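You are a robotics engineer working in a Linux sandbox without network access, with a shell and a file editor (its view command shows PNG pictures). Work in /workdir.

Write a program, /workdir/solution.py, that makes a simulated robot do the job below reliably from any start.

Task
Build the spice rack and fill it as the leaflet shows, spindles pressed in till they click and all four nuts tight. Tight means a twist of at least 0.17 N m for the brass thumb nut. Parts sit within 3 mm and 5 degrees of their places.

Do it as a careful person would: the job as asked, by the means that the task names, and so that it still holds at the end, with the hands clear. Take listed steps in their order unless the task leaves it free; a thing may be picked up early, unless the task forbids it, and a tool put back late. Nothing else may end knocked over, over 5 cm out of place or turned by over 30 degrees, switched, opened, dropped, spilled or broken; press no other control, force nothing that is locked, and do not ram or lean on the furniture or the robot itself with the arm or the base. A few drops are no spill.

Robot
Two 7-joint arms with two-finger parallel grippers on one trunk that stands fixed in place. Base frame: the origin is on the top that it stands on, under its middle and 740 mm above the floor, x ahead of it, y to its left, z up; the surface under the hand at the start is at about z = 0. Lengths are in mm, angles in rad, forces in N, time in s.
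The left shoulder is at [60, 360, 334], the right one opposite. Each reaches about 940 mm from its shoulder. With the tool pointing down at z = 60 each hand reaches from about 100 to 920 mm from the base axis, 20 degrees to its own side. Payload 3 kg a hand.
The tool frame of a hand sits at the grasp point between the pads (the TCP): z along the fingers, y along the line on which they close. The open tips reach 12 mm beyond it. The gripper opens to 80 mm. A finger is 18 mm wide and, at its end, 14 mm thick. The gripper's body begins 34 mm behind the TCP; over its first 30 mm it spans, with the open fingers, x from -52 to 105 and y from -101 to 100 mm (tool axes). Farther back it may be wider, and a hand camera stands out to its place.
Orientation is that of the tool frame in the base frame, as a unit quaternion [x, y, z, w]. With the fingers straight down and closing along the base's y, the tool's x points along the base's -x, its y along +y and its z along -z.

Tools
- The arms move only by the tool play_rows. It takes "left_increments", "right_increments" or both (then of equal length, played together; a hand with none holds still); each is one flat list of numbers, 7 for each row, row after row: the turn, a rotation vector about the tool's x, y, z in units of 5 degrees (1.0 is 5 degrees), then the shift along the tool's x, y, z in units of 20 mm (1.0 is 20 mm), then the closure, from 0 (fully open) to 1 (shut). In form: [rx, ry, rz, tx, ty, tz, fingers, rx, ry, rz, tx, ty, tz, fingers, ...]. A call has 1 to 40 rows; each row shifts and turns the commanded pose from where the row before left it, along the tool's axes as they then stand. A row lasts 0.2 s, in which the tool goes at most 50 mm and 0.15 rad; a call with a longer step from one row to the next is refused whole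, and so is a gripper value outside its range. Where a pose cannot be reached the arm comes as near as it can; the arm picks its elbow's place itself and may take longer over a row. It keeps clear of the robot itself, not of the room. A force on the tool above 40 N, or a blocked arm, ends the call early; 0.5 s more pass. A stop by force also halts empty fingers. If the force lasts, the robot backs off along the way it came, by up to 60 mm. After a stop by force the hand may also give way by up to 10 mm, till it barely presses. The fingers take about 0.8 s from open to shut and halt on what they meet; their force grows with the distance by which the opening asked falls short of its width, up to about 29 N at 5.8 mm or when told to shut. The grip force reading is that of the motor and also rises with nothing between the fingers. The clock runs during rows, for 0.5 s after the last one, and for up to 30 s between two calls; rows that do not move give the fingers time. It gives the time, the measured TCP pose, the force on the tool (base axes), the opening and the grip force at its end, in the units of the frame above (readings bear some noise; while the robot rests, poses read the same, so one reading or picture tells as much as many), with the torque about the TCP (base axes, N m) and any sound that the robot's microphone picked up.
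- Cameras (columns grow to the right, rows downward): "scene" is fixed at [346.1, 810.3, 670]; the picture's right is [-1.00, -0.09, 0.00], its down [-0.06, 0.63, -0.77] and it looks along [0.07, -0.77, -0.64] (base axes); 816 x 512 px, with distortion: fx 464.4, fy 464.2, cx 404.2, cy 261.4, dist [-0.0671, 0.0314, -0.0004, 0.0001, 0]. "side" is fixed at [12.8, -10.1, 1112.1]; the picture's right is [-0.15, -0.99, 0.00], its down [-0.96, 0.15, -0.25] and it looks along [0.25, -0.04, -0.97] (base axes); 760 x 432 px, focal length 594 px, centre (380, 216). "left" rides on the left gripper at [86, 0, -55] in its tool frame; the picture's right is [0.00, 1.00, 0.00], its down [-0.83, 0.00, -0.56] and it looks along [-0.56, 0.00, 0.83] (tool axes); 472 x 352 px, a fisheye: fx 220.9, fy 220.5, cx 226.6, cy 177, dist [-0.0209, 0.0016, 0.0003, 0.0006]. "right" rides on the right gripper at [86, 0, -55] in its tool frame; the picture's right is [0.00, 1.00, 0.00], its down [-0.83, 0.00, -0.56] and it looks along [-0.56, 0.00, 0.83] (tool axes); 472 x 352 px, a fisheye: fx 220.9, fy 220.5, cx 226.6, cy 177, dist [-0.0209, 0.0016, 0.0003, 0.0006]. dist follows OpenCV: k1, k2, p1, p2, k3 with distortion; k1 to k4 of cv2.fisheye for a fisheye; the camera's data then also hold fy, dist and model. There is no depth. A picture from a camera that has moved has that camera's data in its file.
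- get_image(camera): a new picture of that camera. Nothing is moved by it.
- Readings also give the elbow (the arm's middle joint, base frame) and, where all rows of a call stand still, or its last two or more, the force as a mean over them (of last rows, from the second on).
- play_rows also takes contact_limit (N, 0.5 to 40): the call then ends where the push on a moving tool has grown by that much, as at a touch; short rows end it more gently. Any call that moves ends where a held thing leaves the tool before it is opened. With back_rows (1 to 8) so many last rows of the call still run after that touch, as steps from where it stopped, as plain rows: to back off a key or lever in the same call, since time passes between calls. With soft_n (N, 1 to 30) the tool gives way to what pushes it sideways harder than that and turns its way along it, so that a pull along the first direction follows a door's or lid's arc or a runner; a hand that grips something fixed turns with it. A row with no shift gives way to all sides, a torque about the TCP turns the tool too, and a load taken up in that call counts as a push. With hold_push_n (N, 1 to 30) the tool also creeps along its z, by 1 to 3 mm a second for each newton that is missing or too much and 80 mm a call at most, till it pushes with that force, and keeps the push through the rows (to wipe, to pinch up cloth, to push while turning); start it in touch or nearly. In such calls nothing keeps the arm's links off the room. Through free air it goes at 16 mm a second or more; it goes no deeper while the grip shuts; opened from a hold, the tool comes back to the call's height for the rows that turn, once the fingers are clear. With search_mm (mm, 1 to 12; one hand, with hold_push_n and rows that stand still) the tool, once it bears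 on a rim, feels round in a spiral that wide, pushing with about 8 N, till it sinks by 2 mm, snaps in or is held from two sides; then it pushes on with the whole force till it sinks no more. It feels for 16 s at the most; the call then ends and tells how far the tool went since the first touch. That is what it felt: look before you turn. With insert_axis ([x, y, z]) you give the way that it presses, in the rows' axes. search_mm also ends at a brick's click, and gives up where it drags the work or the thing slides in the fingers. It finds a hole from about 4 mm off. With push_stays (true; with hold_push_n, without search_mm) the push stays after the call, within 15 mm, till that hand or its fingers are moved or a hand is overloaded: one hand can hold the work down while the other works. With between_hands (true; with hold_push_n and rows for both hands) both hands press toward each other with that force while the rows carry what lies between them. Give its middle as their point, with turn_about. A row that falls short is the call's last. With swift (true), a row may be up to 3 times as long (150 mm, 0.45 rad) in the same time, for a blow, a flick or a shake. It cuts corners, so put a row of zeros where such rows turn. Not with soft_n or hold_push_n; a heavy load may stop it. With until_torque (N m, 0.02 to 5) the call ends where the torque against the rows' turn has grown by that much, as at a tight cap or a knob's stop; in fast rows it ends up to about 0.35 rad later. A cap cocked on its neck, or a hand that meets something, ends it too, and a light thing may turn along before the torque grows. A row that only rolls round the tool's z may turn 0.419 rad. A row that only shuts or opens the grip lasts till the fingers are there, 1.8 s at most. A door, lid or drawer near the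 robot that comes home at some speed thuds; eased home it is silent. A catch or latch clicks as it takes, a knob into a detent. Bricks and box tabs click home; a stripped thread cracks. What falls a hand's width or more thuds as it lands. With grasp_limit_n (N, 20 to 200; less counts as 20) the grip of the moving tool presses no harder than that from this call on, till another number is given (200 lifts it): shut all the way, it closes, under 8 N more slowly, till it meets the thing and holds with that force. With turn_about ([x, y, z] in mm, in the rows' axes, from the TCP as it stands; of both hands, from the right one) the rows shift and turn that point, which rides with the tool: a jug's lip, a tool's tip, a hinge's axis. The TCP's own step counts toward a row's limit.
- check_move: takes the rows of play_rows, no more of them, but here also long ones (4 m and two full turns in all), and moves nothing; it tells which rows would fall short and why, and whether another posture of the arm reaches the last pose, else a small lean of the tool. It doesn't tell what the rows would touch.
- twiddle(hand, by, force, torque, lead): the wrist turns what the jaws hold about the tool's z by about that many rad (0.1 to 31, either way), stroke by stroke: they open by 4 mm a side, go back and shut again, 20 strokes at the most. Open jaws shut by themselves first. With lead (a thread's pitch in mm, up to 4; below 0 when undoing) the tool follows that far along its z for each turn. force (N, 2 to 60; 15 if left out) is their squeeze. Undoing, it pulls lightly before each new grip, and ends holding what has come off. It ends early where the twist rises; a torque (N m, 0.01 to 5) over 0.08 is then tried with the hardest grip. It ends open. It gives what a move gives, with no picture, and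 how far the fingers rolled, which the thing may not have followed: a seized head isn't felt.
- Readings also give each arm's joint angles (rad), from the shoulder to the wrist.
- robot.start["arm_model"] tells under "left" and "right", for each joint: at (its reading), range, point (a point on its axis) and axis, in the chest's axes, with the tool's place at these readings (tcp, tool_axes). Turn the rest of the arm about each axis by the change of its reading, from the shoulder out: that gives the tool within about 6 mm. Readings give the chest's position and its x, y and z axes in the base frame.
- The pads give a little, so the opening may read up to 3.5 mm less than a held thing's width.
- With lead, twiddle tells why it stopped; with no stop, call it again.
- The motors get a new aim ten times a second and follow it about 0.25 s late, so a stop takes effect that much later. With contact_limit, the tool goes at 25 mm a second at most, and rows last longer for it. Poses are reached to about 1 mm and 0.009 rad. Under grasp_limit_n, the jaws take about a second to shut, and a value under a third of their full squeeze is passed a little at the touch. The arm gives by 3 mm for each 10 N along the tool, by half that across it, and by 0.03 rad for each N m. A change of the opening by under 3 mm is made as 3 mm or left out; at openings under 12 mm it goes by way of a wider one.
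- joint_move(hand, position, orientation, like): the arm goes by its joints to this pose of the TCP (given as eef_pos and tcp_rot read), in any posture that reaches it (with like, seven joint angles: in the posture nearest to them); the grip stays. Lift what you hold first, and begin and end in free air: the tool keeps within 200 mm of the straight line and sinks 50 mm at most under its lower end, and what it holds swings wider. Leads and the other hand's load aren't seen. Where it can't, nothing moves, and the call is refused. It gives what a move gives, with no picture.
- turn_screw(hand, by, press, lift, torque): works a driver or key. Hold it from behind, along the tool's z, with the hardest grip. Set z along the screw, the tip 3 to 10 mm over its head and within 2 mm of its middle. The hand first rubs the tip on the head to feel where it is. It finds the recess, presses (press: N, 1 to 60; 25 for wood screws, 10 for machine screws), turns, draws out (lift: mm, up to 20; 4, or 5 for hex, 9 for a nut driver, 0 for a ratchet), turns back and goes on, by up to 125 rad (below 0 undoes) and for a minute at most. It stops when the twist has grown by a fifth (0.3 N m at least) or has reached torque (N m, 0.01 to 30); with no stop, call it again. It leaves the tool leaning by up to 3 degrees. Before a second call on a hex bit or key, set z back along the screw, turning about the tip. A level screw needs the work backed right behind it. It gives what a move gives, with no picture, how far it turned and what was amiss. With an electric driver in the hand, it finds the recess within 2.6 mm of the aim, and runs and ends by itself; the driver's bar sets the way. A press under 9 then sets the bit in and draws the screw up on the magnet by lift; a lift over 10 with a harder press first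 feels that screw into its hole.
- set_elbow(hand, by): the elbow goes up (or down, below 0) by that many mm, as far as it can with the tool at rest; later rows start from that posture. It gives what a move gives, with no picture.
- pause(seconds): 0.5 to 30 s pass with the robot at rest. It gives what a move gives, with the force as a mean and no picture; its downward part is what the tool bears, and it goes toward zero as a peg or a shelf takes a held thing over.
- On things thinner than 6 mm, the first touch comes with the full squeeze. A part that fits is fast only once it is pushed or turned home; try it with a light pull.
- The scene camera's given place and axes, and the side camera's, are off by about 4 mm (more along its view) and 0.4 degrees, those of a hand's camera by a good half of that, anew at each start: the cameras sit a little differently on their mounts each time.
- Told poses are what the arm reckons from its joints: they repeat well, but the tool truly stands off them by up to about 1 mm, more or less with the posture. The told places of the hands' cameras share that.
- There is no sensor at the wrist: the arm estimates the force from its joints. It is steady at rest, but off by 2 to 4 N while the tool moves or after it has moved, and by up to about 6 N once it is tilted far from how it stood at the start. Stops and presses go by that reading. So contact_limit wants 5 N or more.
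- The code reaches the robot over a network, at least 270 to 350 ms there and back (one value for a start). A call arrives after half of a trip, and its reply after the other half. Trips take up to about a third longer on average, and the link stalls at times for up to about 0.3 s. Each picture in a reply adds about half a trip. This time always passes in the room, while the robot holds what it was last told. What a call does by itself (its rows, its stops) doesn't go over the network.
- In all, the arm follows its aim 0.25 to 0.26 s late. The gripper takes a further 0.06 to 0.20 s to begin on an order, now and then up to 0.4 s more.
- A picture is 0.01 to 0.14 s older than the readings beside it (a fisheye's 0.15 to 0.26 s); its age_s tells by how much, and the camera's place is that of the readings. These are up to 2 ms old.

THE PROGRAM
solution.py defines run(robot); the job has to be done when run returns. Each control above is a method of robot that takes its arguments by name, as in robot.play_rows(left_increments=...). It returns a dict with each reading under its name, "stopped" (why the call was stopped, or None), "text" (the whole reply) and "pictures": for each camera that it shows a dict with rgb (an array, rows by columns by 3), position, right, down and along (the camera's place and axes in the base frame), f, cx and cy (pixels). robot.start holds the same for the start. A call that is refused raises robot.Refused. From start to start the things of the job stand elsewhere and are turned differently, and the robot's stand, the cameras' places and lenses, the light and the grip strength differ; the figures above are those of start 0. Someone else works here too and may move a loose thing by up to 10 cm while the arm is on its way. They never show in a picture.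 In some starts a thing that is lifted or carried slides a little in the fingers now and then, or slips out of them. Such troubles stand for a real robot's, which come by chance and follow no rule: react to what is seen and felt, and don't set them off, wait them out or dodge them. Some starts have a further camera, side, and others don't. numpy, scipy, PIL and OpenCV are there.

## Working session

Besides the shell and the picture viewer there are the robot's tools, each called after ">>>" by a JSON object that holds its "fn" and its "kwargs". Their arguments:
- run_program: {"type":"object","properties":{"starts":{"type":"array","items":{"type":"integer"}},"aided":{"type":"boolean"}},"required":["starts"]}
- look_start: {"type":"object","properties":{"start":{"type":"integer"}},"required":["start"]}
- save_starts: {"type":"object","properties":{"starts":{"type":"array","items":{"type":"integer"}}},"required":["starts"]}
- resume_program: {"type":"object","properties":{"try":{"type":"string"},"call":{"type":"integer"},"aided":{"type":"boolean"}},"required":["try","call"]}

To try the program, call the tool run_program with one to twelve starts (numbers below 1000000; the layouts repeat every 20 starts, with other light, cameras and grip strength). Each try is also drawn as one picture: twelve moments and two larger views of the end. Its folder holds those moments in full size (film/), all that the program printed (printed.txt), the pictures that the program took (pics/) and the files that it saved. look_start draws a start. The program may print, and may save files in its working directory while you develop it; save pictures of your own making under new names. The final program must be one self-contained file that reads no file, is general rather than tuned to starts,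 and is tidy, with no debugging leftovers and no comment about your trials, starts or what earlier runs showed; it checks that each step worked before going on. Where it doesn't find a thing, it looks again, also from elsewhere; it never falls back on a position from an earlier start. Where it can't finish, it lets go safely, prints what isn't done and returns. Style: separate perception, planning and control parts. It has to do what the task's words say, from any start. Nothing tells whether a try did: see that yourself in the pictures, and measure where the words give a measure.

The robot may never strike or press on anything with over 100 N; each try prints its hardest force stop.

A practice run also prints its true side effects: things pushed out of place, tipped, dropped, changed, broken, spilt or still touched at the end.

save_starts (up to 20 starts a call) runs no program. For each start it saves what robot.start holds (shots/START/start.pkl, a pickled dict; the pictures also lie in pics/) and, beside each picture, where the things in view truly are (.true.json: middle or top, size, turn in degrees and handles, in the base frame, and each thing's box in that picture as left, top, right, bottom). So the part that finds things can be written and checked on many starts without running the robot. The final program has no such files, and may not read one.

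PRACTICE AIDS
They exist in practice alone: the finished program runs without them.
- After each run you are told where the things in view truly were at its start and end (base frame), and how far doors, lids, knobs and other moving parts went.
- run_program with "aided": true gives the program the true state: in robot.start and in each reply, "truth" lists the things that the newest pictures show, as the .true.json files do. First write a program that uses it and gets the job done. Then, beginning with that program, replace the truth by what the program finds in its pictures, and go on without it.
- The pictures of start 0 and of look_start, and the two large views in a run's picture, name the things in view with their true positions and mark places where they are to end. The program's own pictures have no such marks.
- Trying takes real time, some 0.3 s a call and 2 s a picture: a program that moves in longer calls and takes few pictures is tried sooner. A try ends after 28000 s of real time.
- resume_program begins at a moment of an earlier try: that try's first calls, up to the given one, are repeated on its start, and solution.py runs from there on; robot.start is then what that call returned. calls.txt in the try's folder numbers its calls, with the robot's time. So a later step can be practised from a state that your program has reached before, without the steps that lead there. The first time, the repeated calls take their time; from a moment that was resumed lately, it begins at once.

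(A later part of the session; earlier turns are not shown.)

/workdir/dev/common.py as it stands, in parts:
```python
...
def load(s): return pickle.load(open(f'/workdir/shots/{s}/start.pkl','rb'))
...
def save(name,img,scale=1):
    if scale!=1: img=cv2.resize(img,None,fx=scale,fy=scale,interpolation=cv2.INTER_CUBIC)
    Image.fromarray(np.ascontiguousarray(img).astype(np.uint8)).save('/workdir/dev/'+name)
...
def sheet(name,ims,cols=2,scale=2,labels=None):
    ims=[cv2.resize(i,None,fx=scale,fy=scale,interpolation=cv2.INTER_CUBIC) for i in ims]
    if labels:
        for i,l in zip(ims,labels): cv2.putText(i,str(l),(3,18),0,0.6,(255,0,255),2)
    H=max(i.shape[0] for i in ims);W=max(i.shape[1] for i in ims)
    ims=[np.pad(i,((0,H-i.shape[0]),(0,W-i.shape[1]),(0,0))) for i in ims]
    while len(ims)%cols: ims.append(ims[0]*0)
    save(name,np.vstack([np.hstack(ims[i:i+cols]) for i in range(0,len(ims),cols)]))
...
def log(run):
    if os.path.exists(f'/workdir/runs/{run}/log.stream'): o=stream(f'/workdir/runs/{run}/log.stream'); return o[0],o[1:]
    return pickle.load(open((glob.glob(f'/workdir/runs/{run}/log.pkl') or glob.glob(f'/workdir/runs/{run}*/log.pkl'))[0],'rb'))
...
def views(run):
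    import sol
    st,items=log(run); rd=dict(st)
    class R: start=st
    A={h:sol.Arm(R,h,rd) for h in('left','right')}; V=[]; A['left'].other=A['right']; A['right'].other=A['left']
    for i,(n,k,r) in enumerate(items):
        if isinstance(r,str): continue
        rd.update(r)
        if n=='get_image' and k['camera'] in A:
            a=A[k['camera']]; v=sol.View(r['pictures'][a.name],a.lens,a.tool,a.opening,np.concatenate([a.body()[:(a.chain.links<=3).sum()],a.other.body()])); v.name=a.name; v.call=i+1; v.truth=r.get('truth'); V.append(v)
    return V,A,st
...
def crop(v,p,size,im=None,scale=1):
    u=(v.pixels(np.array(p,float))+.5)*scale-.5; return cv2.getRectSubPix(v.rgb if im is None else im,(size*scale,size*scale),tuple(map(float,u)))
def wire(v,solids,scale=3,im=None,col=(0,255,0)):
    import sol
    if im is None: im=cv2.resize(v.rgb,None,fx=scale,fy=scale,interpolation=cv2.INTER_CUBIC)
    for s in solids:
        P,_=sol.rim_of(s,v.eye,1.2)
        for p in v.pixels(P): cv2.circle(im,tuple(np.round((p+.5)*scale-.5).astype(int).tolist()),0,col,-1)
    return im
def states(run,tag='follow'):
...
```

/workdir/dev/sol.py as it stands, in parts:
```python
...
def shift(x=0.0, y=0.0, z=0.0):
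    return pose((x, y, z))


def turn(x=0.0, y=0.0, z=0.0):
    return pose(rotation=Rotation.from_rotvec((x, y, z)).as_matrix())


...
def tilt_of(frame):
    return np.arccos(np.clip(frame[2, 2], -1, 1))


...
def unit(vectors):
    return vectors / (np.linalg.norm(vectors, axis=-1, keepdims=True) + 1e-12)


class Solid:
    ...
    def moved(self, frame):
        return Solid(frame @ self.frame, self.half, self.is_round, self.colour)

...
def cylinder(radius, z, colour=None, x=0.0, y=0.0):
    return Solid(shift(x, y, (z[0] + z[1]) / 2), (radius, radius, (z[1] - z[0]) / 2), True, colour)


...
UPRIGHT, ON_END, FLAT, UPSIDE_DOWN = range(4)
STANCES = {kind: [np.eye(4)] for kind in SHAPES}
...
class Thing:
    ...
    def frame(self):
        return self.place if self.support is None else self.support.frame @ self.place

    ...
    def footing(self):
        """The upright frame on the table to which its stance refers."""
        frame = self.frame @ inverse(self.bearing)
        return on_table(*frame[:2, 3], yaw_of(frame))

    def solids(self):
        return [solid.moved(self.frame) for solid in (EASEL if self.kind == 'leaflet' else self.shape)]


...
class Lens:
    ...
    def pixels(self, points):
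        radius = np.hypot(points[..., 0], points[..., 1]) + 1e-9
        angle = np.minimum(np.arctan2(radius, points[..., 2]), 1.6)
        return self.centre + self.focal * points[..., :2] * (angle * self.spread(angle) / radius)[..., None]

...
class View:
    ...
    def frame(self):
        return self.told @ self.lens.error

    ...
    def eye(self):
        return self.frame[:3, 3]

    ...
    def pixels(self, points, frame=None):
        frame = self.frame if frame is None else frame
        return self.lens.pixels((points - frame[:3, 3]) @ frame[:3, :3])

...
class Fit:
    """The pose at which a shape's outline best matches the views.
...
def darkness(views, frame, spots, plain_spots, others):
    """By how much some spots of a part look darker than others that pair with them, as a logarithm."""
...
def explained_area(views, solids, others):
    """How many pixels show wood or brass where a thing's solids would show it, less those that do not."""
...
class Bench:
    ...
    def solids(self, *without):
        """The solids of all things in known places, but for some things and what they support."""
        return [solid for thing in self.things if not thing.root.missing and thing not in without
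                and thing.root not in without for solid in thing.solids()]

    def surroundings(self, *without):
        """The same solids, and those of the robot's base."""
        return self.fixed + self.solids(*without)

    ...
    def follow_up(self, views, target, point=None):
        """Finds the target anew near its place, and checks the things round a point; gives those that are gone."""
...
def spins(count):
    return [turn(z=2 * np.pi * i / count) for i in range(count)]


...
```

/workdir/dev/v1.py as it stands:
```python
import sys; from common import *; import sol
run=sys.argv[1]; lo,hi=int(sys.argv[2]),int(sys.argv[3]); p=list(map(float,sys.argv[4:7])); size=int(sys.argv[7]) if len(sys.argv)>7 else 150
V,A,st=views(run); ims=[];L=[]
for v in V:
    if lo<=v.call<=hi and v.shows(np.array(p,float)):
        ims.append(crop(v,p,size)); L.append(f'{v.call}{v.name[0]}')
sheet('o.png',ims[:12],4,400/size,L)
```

View /workdir/dev/o1.png

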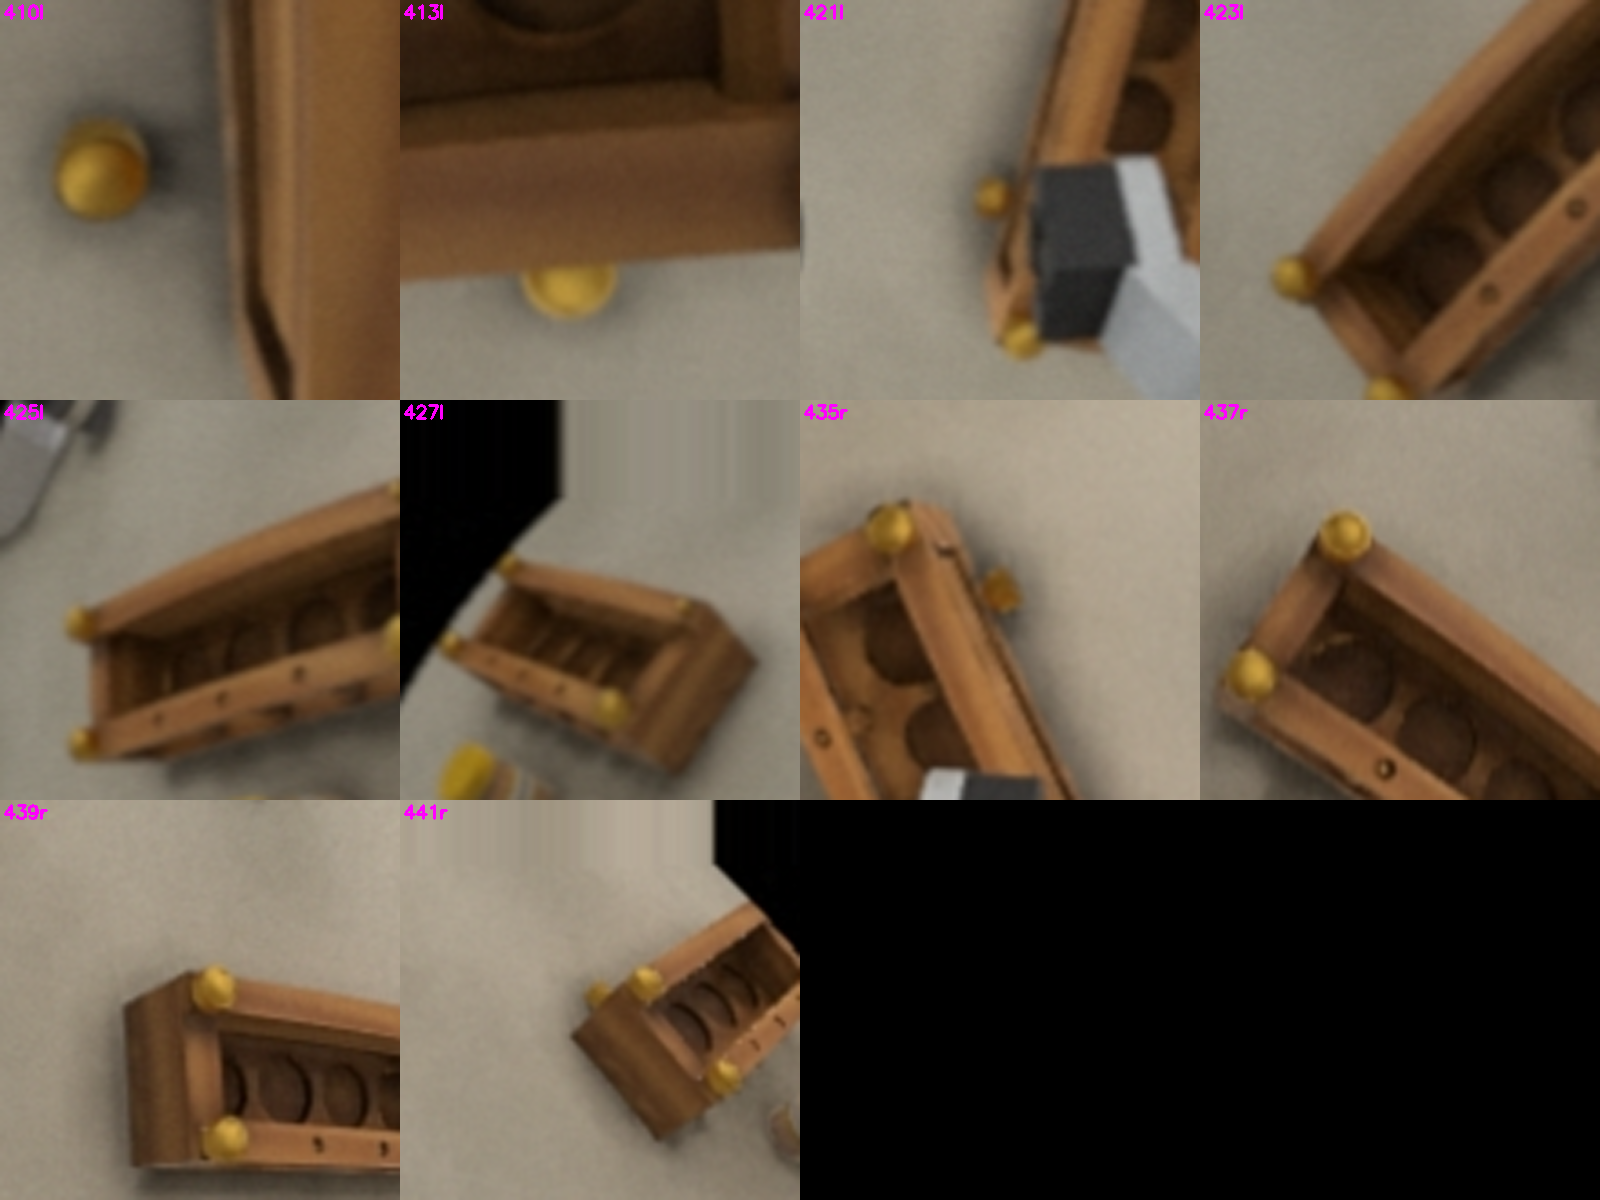

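View /workdir/dev/o2.png

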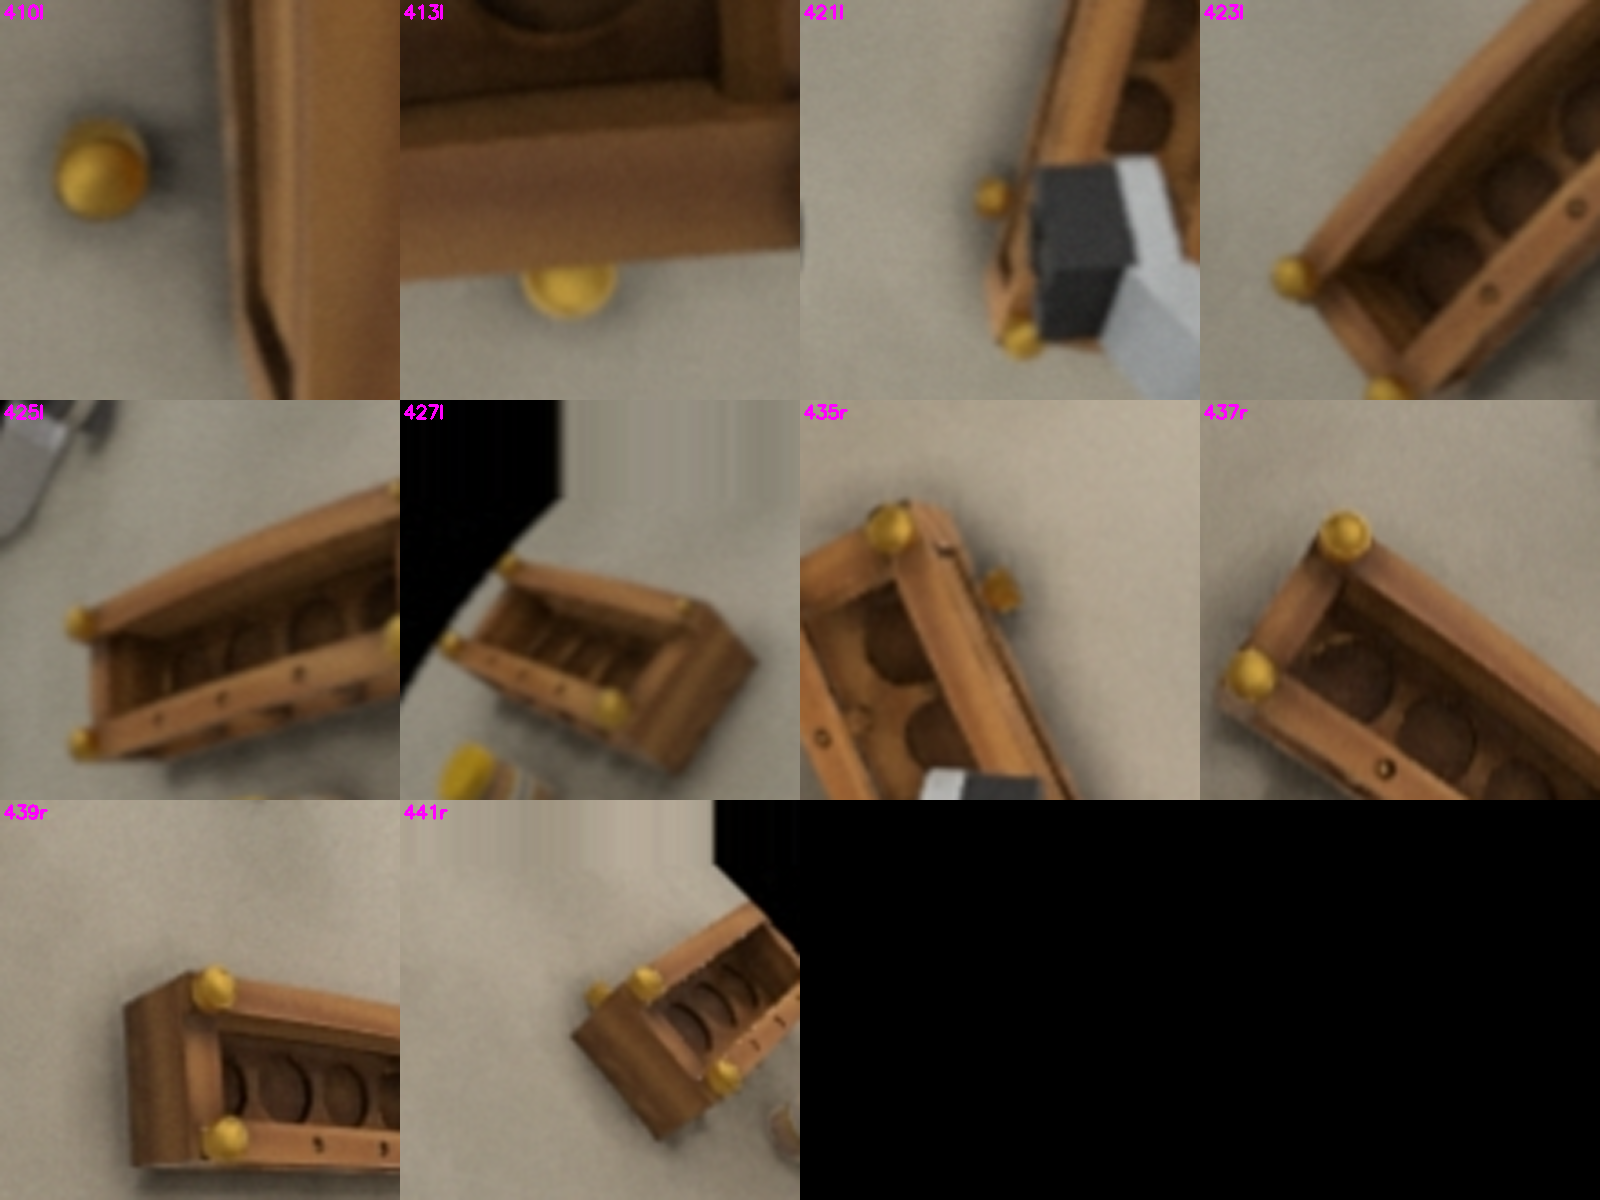

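```bash
cd /workdir/dev; python3 - <<'E'
s=open('common.py').read()
s=s.replace("""    st,items=log(run); rd=dict(st)
""","""    st,items=log(run); rd=dict(st)
    if 'arm_model' not in st or len(st['pictures'])<2:
        import re; st=log(re.findall(r"^_resume\\('(\\w+)'",open(f'/workdir/runs/{run}/solution.py').read(),re.M)[0])[0]; now=rd; rd=dict(st)
    else: now={}
""").replace("A['right'].other=A['left']\n    for i,(n,k,r)","A['right'].other=A['left']; rd.update(now)\n    for i,(n,k,r)")
open('common.py','w').write(s)
s=open('v1.py').read().replace("sheet('o.png',ims[:12],4,400/size,L)","sheet('o.png',ims[:8],4,300/size,L)")
open('v1.py','w').write(s)
E
OMP_NUM_THREADS=1 python3 v1.py 047_start203 14 28 260 -172 10 70 && cp o.png o1.png; OMP_NUM_THREADS=1 python3 v1.py 047_start203 30 66 254 145 90 110 && cp o.png o2.png; python3 -c "
from PIL import Image; import numpy as np
a,b=[np.array(Image.open(f)) for f in ('o1.png','o2.png')]; Image.fromarray(np.vstack([a,b])).save('o.png')"
```

```text
(no output)
```

View /workdir/dev/o.png

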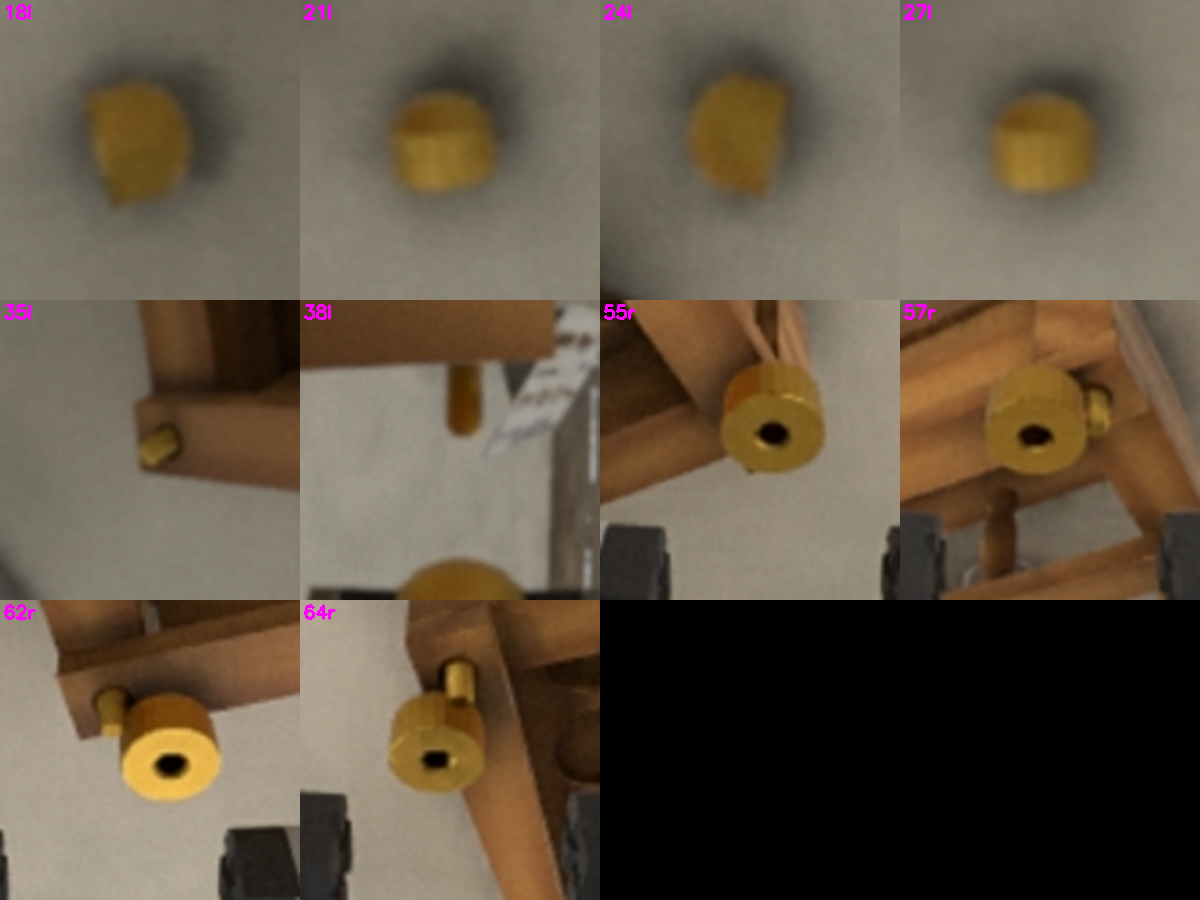

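```bash
cd /workdir; grep -l "nut by .* stance [12]" runs/*/notes.txt | while read f; do echo "$f $(grep -c 'nut by .* stance [12]' $f)"; done; sed -n 1,200p src/c1_fit.py | head -150
```

```text
runs/027_start48/notes.txt 1
runs/027_start50/notes.txt 1
runs/027_start51/notes.txt 4
runs/028_start57/notes.txt 2
runs/030_start106/notes.txt 1
runs/035_start138/notes.txt 1
runs/035_start140/notes.txt 2
runs/045_start179/notes.txt 6
runs/047_start203/notes.txt 2


# ======================================================================================================
# Perception: fitting the parts' outlines to pictures
# ======================================================================================================

def rim_of(solid, eye, spacing):
    """Points on the outline of a solid as seen from the eye, and the outline's direction at each."""
    o, half = solid.local(eye), solid.half
    points, tangents = [np.zeros((0, 3))], [np.zeros((0, 3))]

    def add_line(middle, axis, reach):
        count = int(np.clip(2 * reach / spacing, 1, 60))
        along = np.eye(3)[axis]
        points.append(middle + ((np.arange(count) + 0.5) / count * 2 - 1)[:, None] * reach * 0.97 * along)
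        tangents.append(np.tile(along, (count, 1)))

    if solid.is_round:
        angles = np.linspace(0, 2 * np.pi, int(np.clip(2 * np.pi * half[0] / spacing, 10, 60)), endpoint=False)
        out = np.column_stack([np.cos(angles), np.sin(angles), 0 * angles])
        for side in (-1, 1):
            edge = (out @ o > half[0]) != (side * o[2] > half[2])
            points.append(out[edge] * half[0] + (0, 0, side * half[2]))
            tangents.append(np.cross((0, 0, 1), out[edge]))
            if np.hypot(o[0], o[1]) > half[0]:
                angle = np.arctan2(o[1], o[0]) + side * np.arccos(half[0] / np.hypot(o[0], o[1]))
                add_line(half[0] * np.array([np.cos(angle), np.sin(angle), 0]), 2, half[2])
    else:
        for axis, first, second in ((0, 1, 2), (1, 2, 0), (2, 0, 1)):
            for a, b in ((1, 1), (1, -1), (-1, 1), (-1, -1)):
                if (a * o[first] > half[first]) != (b * o[second] > half[second]) and half[axis] > 1:
                    add_line(half * (a * np.eye(3)[first] + b * np.eye(3)[second]), axis, half[axis])
    return carry(solid.frame, np.concatenate(points)), np.concatenate(tangents) @ solid.frame[:3, :3].T


class Edges:
    """Where a picture shows a thing's outline against the table, next to where the model has it."""

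    def __init__(self, view, solids, others, reach, images):
        self.view = view
        eye, focal = view.eye, view.lens.focal[0]
        rows = [np.zeros((0, 7))]
        for solid in solids:
            if solid.colour is None:
                continue
            spacing = 2.5 * max(solid.distance(eye[None])[0], 60) / focal
            points, tangents = rim_of(solid, eye, spacing)
            outward = unit(np.cross(tangents, points - eye))
            outward *= np.sign(((points - solid.frame[:3, 3]) * outward).sum(1))[:, None]
            ranges = np.linalg.norm(points - eye, axis=1)
            rays = unit(unit(points - eye) + np.array([-2.5, 0.7, 2, 4])[:, None, None] / focal * outward)
            foreign = nearest_hit(eye, rays, others)
            clear = (view.shows(points, 4) & (foreign[0] > ranges) & np.isinf(foreign[1:]).all(0)
                     & np.isinf(nearest_hit(eye, rays[1:], solids)).all(0))
            if not clear.any():
                continue
            points, tangents, outward = points[clear], tangents[clear], outward[clear]
            pixels = view.pixels(points)
            along = unit(view.pixels(points + 0.1 * tangents) - pixels)
            normals = view.pixels(points + 0.1 * outward) - pixels
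            normals = unit(normals - (normals * along).sum(1, keepdims=True) * along)
            if (view, solid.colour) not in images:
                images[view, solid.colour] = view.contrast(solid.colour)
            offsets, found = self._search(images[view, solid.colour], pixels, normals, reach)
            rows.append(np.column_stack([points, normals, (normals * pixels).sum(1) + offsets, found]))
        rows = np.concatenate(rows)
        self.points, self.normals, self.places, self.found = rows[:, :3], rows[:, 3:5], rows[:, 5], rows[:, 6] > 0

    @staticmethod
    def _search(image, pixels, normals, reach):
        steps = np.arange(-reach - 3, reach + 3.1, 0.5)
        profiles = sample(image, pixels[:, None] + steps[:, None] * normals[:, None])
        inside, outside = (profiles[:, 1:-11] + profiles[:, 3:-9]) / 2, (profiles[:, 9:-3] + profiles[:, 11:-1]) / 2
        fall = profiles[:, 5:-7] - profiles[:, 7:-5]
        merit = np.minimum(inside, 0.9) - 1.5 * np.abs(outside) + fall - 0.25 * np.abs(steps[6:-6]) / reach
        best, rows = merit.argmax(1), np.arange(len(pixels))
        window = best[:, None] + np.arange(2, 11)
        drops = np.maximum(profiles[rows[:, None], window - 1] - profiles[rows[:, None], window + 1], 0) ** 2
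        offsets = (drops * steps[window]).sum(1) / (drops.sum(1) + 1e-9)
        return offsets, (inside - outside)[rows, best] > np.maximum(0.25, np.abs(outside[rows, best]) * 0.8)

    def misses(self, motion, camera):
        pixels = self.view.pixels(carry(motion, self.points), camera)
        return self.places - (self.normals * pixels).sum(1)


def small_motion(values):
    """A pose from three shifts and three turns, the turns in mm at a lever of 100 mm."""
    return pose(values[:3], Rotation.from_rotvec(np.asarray(values[3:]) / 100).as_matrix())


STANDING = (15, 15, 0, 0, 0, 15)
STANDING_ROUND = (15, 15, 0, 0, 0, 0)


class Fit:
    """The pose at which a shape's outline best matches the views.

    `freedom` tells how far each of the six ways of moving (about `pivot`) may be off. With `in_hand` the
    pose is relative to the tool. With `calibrate` the seat of the views' camera is corrected as well.
    """

    def __init__(self, shape, frame, views, others, freedom, reaches=(8, 4, 2, 2), pivot=None, in_hand=False,
                 calibrate=False):
        self.frame, self.share, self.count = frame, 0.0, 0
        pivot = pose(frame[:3, 3]) if pivot is None else pivot
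        limits = np.array([*freedom, *(np.array([3, 3, 3, 0.6, 0.6, 0.6]) * calibrate), 0.4], float)
        free = np.flatnonzero(limits)
        values, images = np.zeros(13), {}
        lens, seat = views[0].lens, views[0].lens.error
        bases = [view.tool if in_hand else np.eye(4) for view in views]

        def motion(v):
            return pivot @ small_motion(v[:6]) @ inverse(pivot)

        for reach in reaches:
            undo = inverse(motion(values))
            edges = [Edges(view, [s.moved(base @ self.frame) for s in shape], others + view.hand(loaded=not in_hand),
                           reach, images) for view, base in zip(views, bases)]
            found = np.concatenate([e.found for e in edges])
            self.count = len(found)
            if found.sum() < 6:
                self.share = 0.0
                break

            def misses(v):
                step, error = motion(v) @ undo, seat @ small_motion(v[6:12])
                return np.concatenate([e.misses(base @ step @ inverse(base), e.view.told @ error if calibrate else None)
                                       for e, base in zip(edges, bases)]) - v[12]

            now = misses(values)
            slopes = np.column_stack([(now - misses(values + 0.1 * np.eye(13)[i])) / 0.1 for i in free])
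            change = np.zeros(len(free))
            for scale in (reach / 2, reach / 3, reach / 4, reach / 4):
                weights = found / (1 + ((now - slopes @ change) / scale) ** 2) ** 2
                normal = (slopes.T * weights) @ slopes + np.diag(limits[free] ** -2.0)
                change = np.linalg.solve(normal, (slopes.T * weights) @ now - values[free] / limits[free] ** 2)
            values[free] += change
            self.frame = motion(values) @ frame
            if calibrate:
                lens.error = seat @ small_motion(values[6:12])
            self.share = float(np.mean(found & (np.abs(now - slopes @ change) < 1.2)))
        self.values = values
```

```bash
cd /workdir/dev; cat > n1.py <<'E'
import sys,pickle,re; from common import *; import sol
from sol import *
D=[]
for run in '027_start48 027_start50 027_start51 028_start57 030_start106 035_start138 035_start140 045_start179 047_start203'.split():
    for call,B,vs,t,A in states(run):
        if t is None or t.kind!='nut' or t.stance not in (1,2): continue
        for v in vs: v.lens=__import__('copy').copy(v.lens)
        D.append((run,call,B,vs,t))
pickle.dump(D,open('/tmp/nuts.pkl','wb')); print(len(D))
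E
OMP_NUM_THREADS=1 python3 n1.py; cat > n2.py <<'E'
import sys,pickle; from common import *; import sol
from sol import *
D=pickle.load(open('/tmp/nuts.pkl','rb')); ims=[];L=[]
for i,(run,call,B,vs,t) in enumerate(D):
    t.fallen=True; B.follow_up(vs,t)
    for v in vs:
        im=wire(v,t.solids(),3); 
        cv2.circle(im,tuple(np.round((v.pixels(t.frame[:3,3])+.5)*3-.5).astype(int).tolist()),2,(255,0,0),-1)
        ims.append(crop(v,t.solids()[0].frame[:3,3],50,im,3)); L.append(f'{i} s{t.stance}')
sheet('o.png',ims,10,1,L)
E
OMP_NUM_THREADS=1 python3 n2.py
```

```text
21
```

View /workdir/dev/o.png

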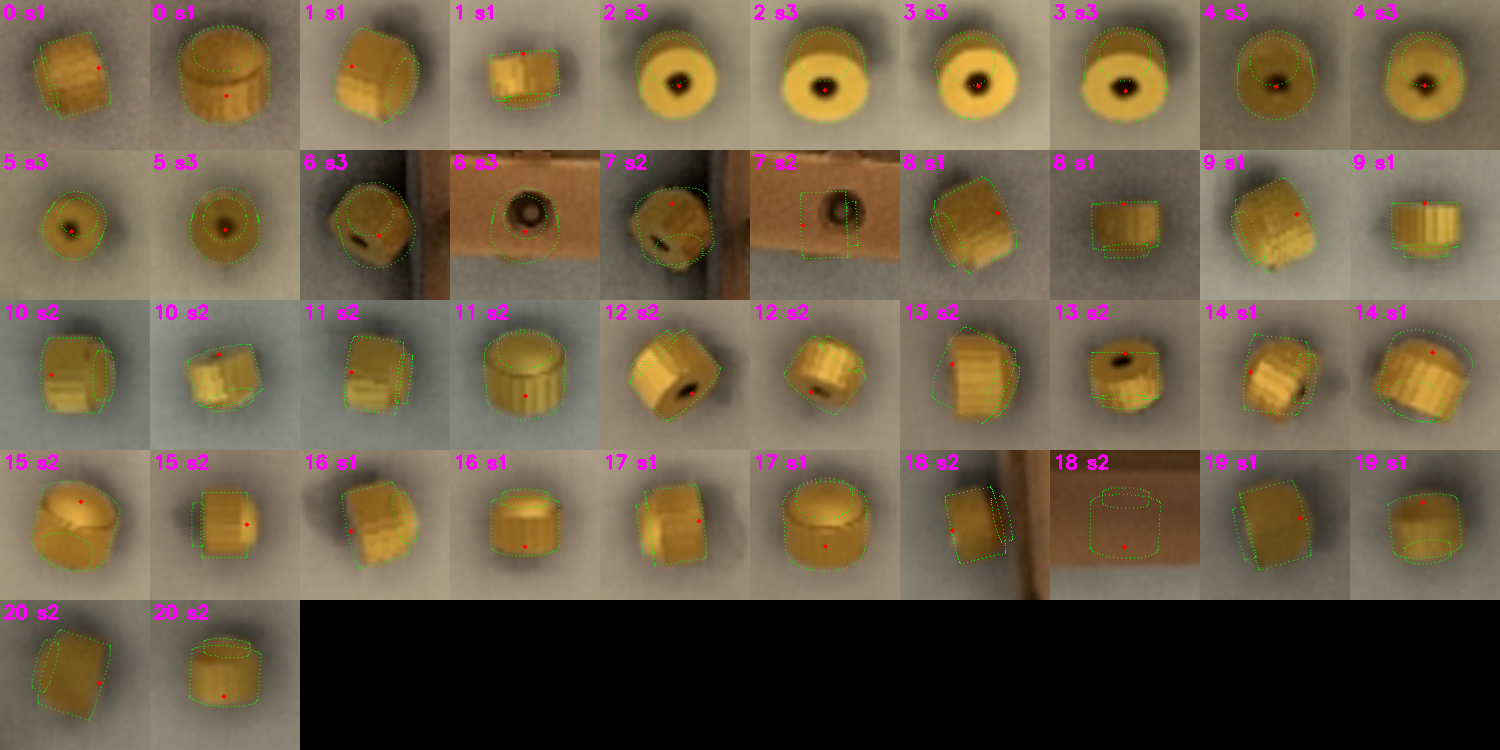

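```bash
cd /workdir/dev; cat > n3.py <<'E'
import sys,pickle,time; from common import *; import sol
from sol import *
D=pickle.load(open('/tmp/nuts.pkl','rb')); ims=[];L=[]
FINE=[cylinder(10.5,(0,12),'warm'),cylinder(8.3,(12,14.5),'warm'),cylinder(5.2,(14.5,16.5),'warm')]
def hole(views,frame,others):
    rim=np.array([(7,0,0),(0,7,0),(-7,0,0),(0,-7,0)])
    out=0
    for v in views:
        facing=-unit(v.eye-frame[:3,3])@frame[:3,2]
        if facing>0.25:
            out+=facing*(min(darkness([v],frame,rim*.12,rim,others),0.9)-0.3)
    return out
for i,(run,call,B,vs,t) in enumerate(D):
    t.fallen=True; B.follow_up(vs,t)
    if i in (2,3,4,5): continue
    t0=time.time(); others=B.surroundings(t); R=[]
    for spin in spins(12):
        f=Fit(FINE,t.footing@spin@STANCES['nut'][ON_END]@np.eye(4),vs,others,(15,15,0,0,0,40),(4,4,2,2),pivot=t.footing)
        a=explained_area(vs,[s.moved(f.frame) for s in FINE],others)
        R.append((a,f.share,hole(vs,f.frame,others),np.degrees(np.arctan2(f.frame[1,2],f.frame[0,2])),f.frame))
    top=max(r[0] for r in R)
    sc=[r[0]/top*3+r[1]+r[2] for r in R]; k=int(np.argmax(sc)); best=R[k]
    rival=max([j for j in range(12) if abs((R[j][3]-best[3]+180)%360-180)>40],key=lambda j:sc[j]); r=R[rival]
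    print(i,'best a%.2f s%.2f h%.2f y%.0f'%(best[0]/top,*best[1:4]),'| rival a%.2f s%.2f h%.2f y%.0f'%(r[0]/top,*r[1:4]),'margin %.2f'%(sc[k]-sc[rival]),'%.1fs'%(time.time()-t0))
    for v in vs:
        im=wire(v,[s.moved(best[4]) for s in FINE],3)
        cv2.circle(im,tuple(np.round((v.pixels(best[4][:3,3])+.5)*3-.5).astype(int).tolist()),2,(255,0,0),-1)
        ims.append(crop(v,t.solids()[0].frame[:3,3],50,im,3)); L.append(f'{i}')
sheet('o.png',ims,10,1,L)
E
OMP_NUM_THREADS=1 python3 n3.py
```

```text
0 best a1.00 s0.97 h0.00 y-101 | rival a0.92 s0.79 h0.00 y-159 margin 0.43 0.8s
1 best a1.00 s0.99 h0.00 y-80 | rival a0.88 s0.77 h0.00 y-1 margin 0.58 0.7s
6 best a0.99 s0.81 h0.00 y-41 | rival a0.96 s0.89 h0.00 y-128 margin 0.00 0.7s
7 best a1.00 s0.78 h0.00 y-40 | rival a0.97 s0.85 h0.00 y-123 margin 0.02 0.7s
8 best a1.00 s0.88 h0.00 y92 | rival a0.92 s0.70 h0.00 y-90 margin 0.42 0.7s
9 best a1.00 s0.96 h0.00 y90 | rival a0.92 s0.60 h0.00 y-90 margin 0.60 0.8s
10 best a1.00 s1.00 h0.00 y-115 | rival a0.93 s0.76 h-0.08 y66 margin 0.52 0.9s
11 best a1.00 s0.97 h0.00 y-113 | rival a0.92 s0.74 h0.00 y-54 margin 0.49 0.7s
12 best a1.00 s0.81 h0.00 y55 | rival a1.00 s0.77 h0.00 y146 margin 0.03 0.7s
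13 best a1.00 s0.63 h0.00 y156 | rival a0.97 s0.57 h0.00 y-116 margin 0.15 0.7s
14 best a0.96 s0.72 h0.00 y133 | rival a0.96 s0.67 h0.00 y174 margin 0.06 0.7s
15 best a1.00 s0.88 h0.00 y-168 | rival a0.91 s0.74 h0.00 y136 margin 0.43 0.7s
16 best a1.00 s0.81 h0.00 y-169 | rival a0.91 s0.63 h0.00 y10 margin 0.45 0.7s
17 best a1.00 s0.96 h0.00 y-169 | rival a0.92 s0.75 h0.00 y134 margin 0.44 0.7s
18 best a0.96 s0.97 h0.00 y10 | rival a0.99 s0.71 h0.00 y110 margin 0.17 0.6s
19 best a1.00 s0.88 h0.00 y10 | rival a0.92 s0.57 h0.00 y-169 margin 0.56 0.7s
20 best a1.00 s0.99 h0.00 y10 | rival a0.93 s0.67 h0.00 y-169 margin 0.54 0.7s
```

View /workdir/dev/o.png

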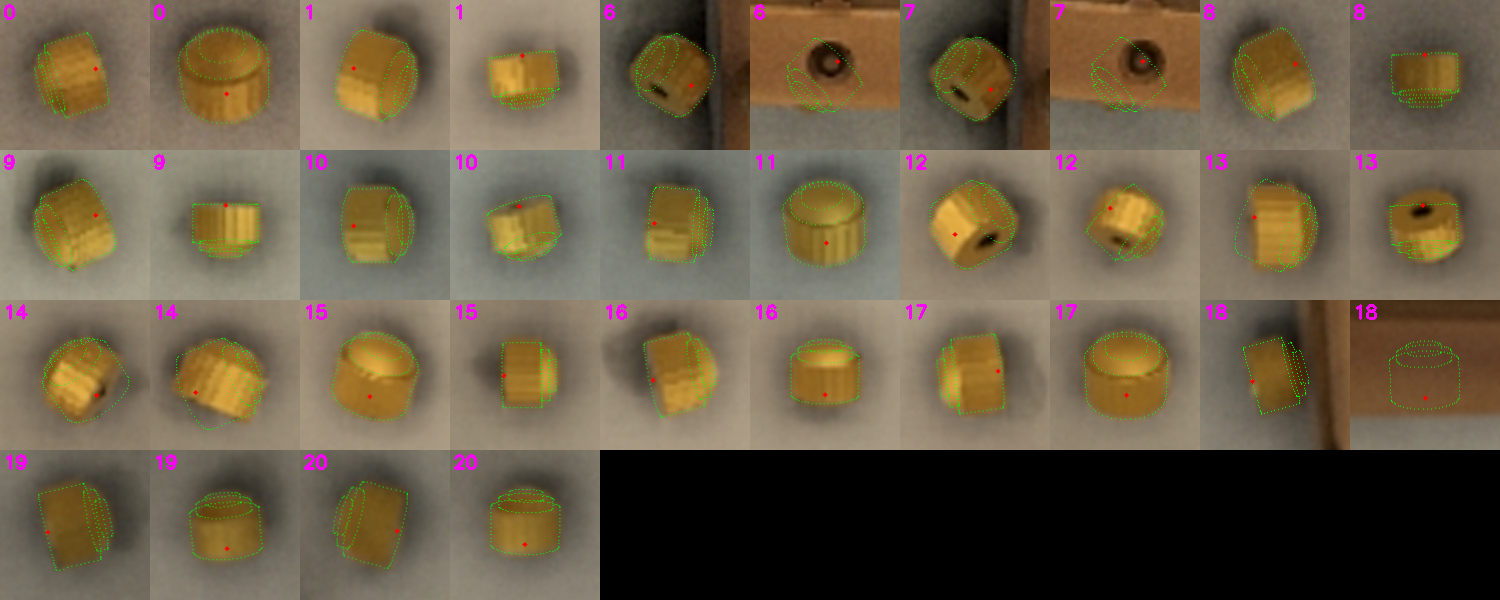

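```bash
cd /workdir/dev; cat > n4.py <<'E'
import sys,pickle,time; from common import *; import sol
from sol import *
D=pickle.load(open('/tmp/nuts.pkl','rb')); ims=[];L=[]
FINE=[cylinder(10.5,(0,12),'warm'),cylinder(8.3,(12,14.5),'warm'),cylinder(5.2,(14.5,16.5),'warm')]
for i,(run,call,B,vs,t) in enumerate(D):
    if i not in (2,3,4,5,6,7,12,13,14,15,19): continue
    t.fallen=True; B.follow_up(vs,t)
    others=B.surroundings(t); R=[]
    for tilt in (0,.3,.6,.9,1.2,1.57):
      for spin in spins(12):
        f=Fit(FINE,t.footing@spin@shift(z=10)@turn(y=np.pi/2+tilt)@shift(z=-8),vs,others,(15,15,2,15,15,40),(4,4,2,2),pivot=t.footing@shift(z=10))
        a=explained_area(vs,[s.moved(f.frame) for s in FINE],others)
        R.append((a,f.share,np.degrees(tilt_of(f.frame)),np.degrees(np.arctan2(f.frame[1,2],f.frame[0,2])),f.frame))
    top=max(r[0] for r in R)
    sc=[r[0]/top*3+r[1] for r in R]; o=np.argsort(sc)[::-1]; best=R[o[0]]
    print(i,run,call,[('%.2f %.2f t%.0f y%.0f'%(R[k][0]/top,*R[k][1:4])) for k in o[:4]],np.round(best[4][2,3],1))
    for v in vs:
        im=wire(v,[s.moved(best[4]) for s in FINE],3)
        cv2.circle(im,tuple(np.round((v.pixels(best[4][:3,3])+.5)*3-.5).astype(int).tolist()),2,(255,0,0),-1)
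        ims.append(crop(v,t.solids()[0].frame[:3,3],50,im,3)); L.append(f'{i}')
sheet('o.png',ims,8,1,L)
E
OMP_NUM_THREADS=1 python3 n4.py; grep -n "nut by\|SETBACK\|grip\|down\|felt" ../runs/045_start179/notes.txt | sed -n '/stance [123]/,$p' | cut -c1-130 | head -50
```

```text
2 027_start51 519 ['1.00 1.00 t179 y145', '1.00 1.00 t179 y141', '1.00 1.00 t179 y175', '1.00 1.00 t179 y176'] 16.1
3 027_start51 530 ['1.00 1.00 t178 y-169', '1.00 1.00 t179 y-171', '1.00 1.00 t178 y-170', '1.00 1.00 t178 y-176'] 16.0
4 027_start51 576 ['1.00 1.00 t180 y-101', '1.00 1.00 t179 y-70', '1.00 1.00 t179 y-82', '1.00 1.00 t179 y-73'] 17.3
5 027_start51 597 ['1.00 1.00 t178 y10', '1.00 1.00 t178 y10', '1.00 1.00 t178 y8', '1.00 1.00 t177 y7'] 17.9
6 028_start57 545 ['1.00 0.98 t162 y60', '0.99 0.96 t157 y-4', '0.98 0.96 t156 y-21', '0.99 0.93 t169 y47'] 17.4
7 028_start57 554 ['1.00 0.91 t159 y-2', '0.99 0.92 t157 y-16', '0.99 0.90 t154 y-26', '0.97 0.96 t132 y-153'] 17.0
12 045_start179 541 ['1.00 1.00 t119 y170', '1.00 1.00 t123 y170', '0.99 1.00 t123 y167', '0.99 1.00 t128 y170'] 14.1
13 045_start179 546 ['1.00 0.98 t118 y169', '1.00 0.94 t120 y174', '0.99 0.96 t121 y172', '0.97 0.95 t119 y165'] 13.9
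14 045_start179 554 ['0.99 0.99 t128 y167', '0.99 0.97 t125 y165', '1.00 0.94 t120 y169', '1.00 0.94 t121 y168'] 15.3
15 045_start179 594 ['1.00 0.90 t91 y-168', '0.99 0.90 t95 y-168', '0.94 0.83 t130 y71', '0.94 0.79 t131 y85'] 10.8
19 047_start203 21 ['1.00 0.89 t88 y11', '1.00 0.89 t89 y11', '0.92 0.85 t141 y-99', '0.91 0.82 t139 y-83'] 10.0
217:[532 1172s] nut by left cost 8.1 stance 1 tilt 0.5>1.1 x -6
228:[541 1213s] SETBACK the way down is not as planned
229:[541 1213s] nut by left cost 7.4 stance 2 tilt 0.8>0.8 x -6
233:[546 1248s] SETBACK the way down is not as planned
234:[546 1248s] nut by left cost 9.0 stance 2 tilt 0.3>1.3 x 5
238:[557 1295s]   grip 22.7 miss [ 0.  -0.3 -0.3]
240:[559 1299s] SETBACK the left arm did not get there: stopped in row 5 (left hand): the held thing left the tool; the commanded 
247:[586 1341s] nut by left cost 7.0 stance 2 tilt 0.8>0.8 x -6
258:[594 1378s] SETBACK the way down is not as planned
259:[594 1378s] nut by left cost 8.1 stance 2 tilt 0.5>1.1 x -6
270:[600 1410s] SETBACK the way down is not as planned
271:[600 1410s] nut by left cost 9.2 stance 1 tilt 0.3>1.3 x 5
275:[609 1453s]   grip 19.4 miss [ 0.1 -0.3 -0.1]
281:[619 1473s]   down [0.  0.6 7.4]
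284:[621 1492s]   felt [-0.  -0.3  6.9]
285:[623 1495s] nut by right cost 0.1 stance 0 tilt 0.0>0.0 x 0
296:[645 1696s] nut by right cost 2.9 stance 0 tilt 0.4>0.4 x 0 to [180. -20.]
300:[658 1734s]   grip 20.5 miss [-0.6  0.  -0.4]
302:[669 1756s]   down [ 0.6  0.4 -0.1]
303:[671 1759s] nut by left cost 0.1 stance 0 tilt 0.0>0.0 x 0
307:[685 1791s]   grip 20.5 miss [0.4 0.2 0.3]
312:[696 1812s]   down [0.2 0.3 9.8]
321:[706 1988s] nut by left cost 13.8 stance 0 tilt 1.0>1.0 x 6 to [ 540. -100.]
325:[714 2012s]   grip 20.5 miss [ 0.4 -0.1 -0.2]
327:[717 2016s] SETBACK the nut cannot be set down as it is held
332:[728 2037s]   down [ 0.6 -0.4  6.3]
333:[730 2040s] nut by left cost 0.1 stance 0 tilt 0.0>0.0 x 0
348:[758 2256s]   grip 43.2 miss [-0.4 -0.4  0.7]
352:[769 2280s]   down [0.3 0.4 0.4]
356:[785 2315s]   grip 43.2 miss [0.2 0.2 0.5]
360:[796 2338s]   down [-0.  -0.2 -0.2]
365:[809 2369s]   grip 43.6 miss [ 0.1 -0.1  0.2]
369:[820 2395s]   down [-0.7 -0.4  0.1]
373:[830 2416s]   grip 43.2 miss [-0.3  0.2  0.4]
377:[841 2441s]   down [-0.5 -0.2  0.4]
```

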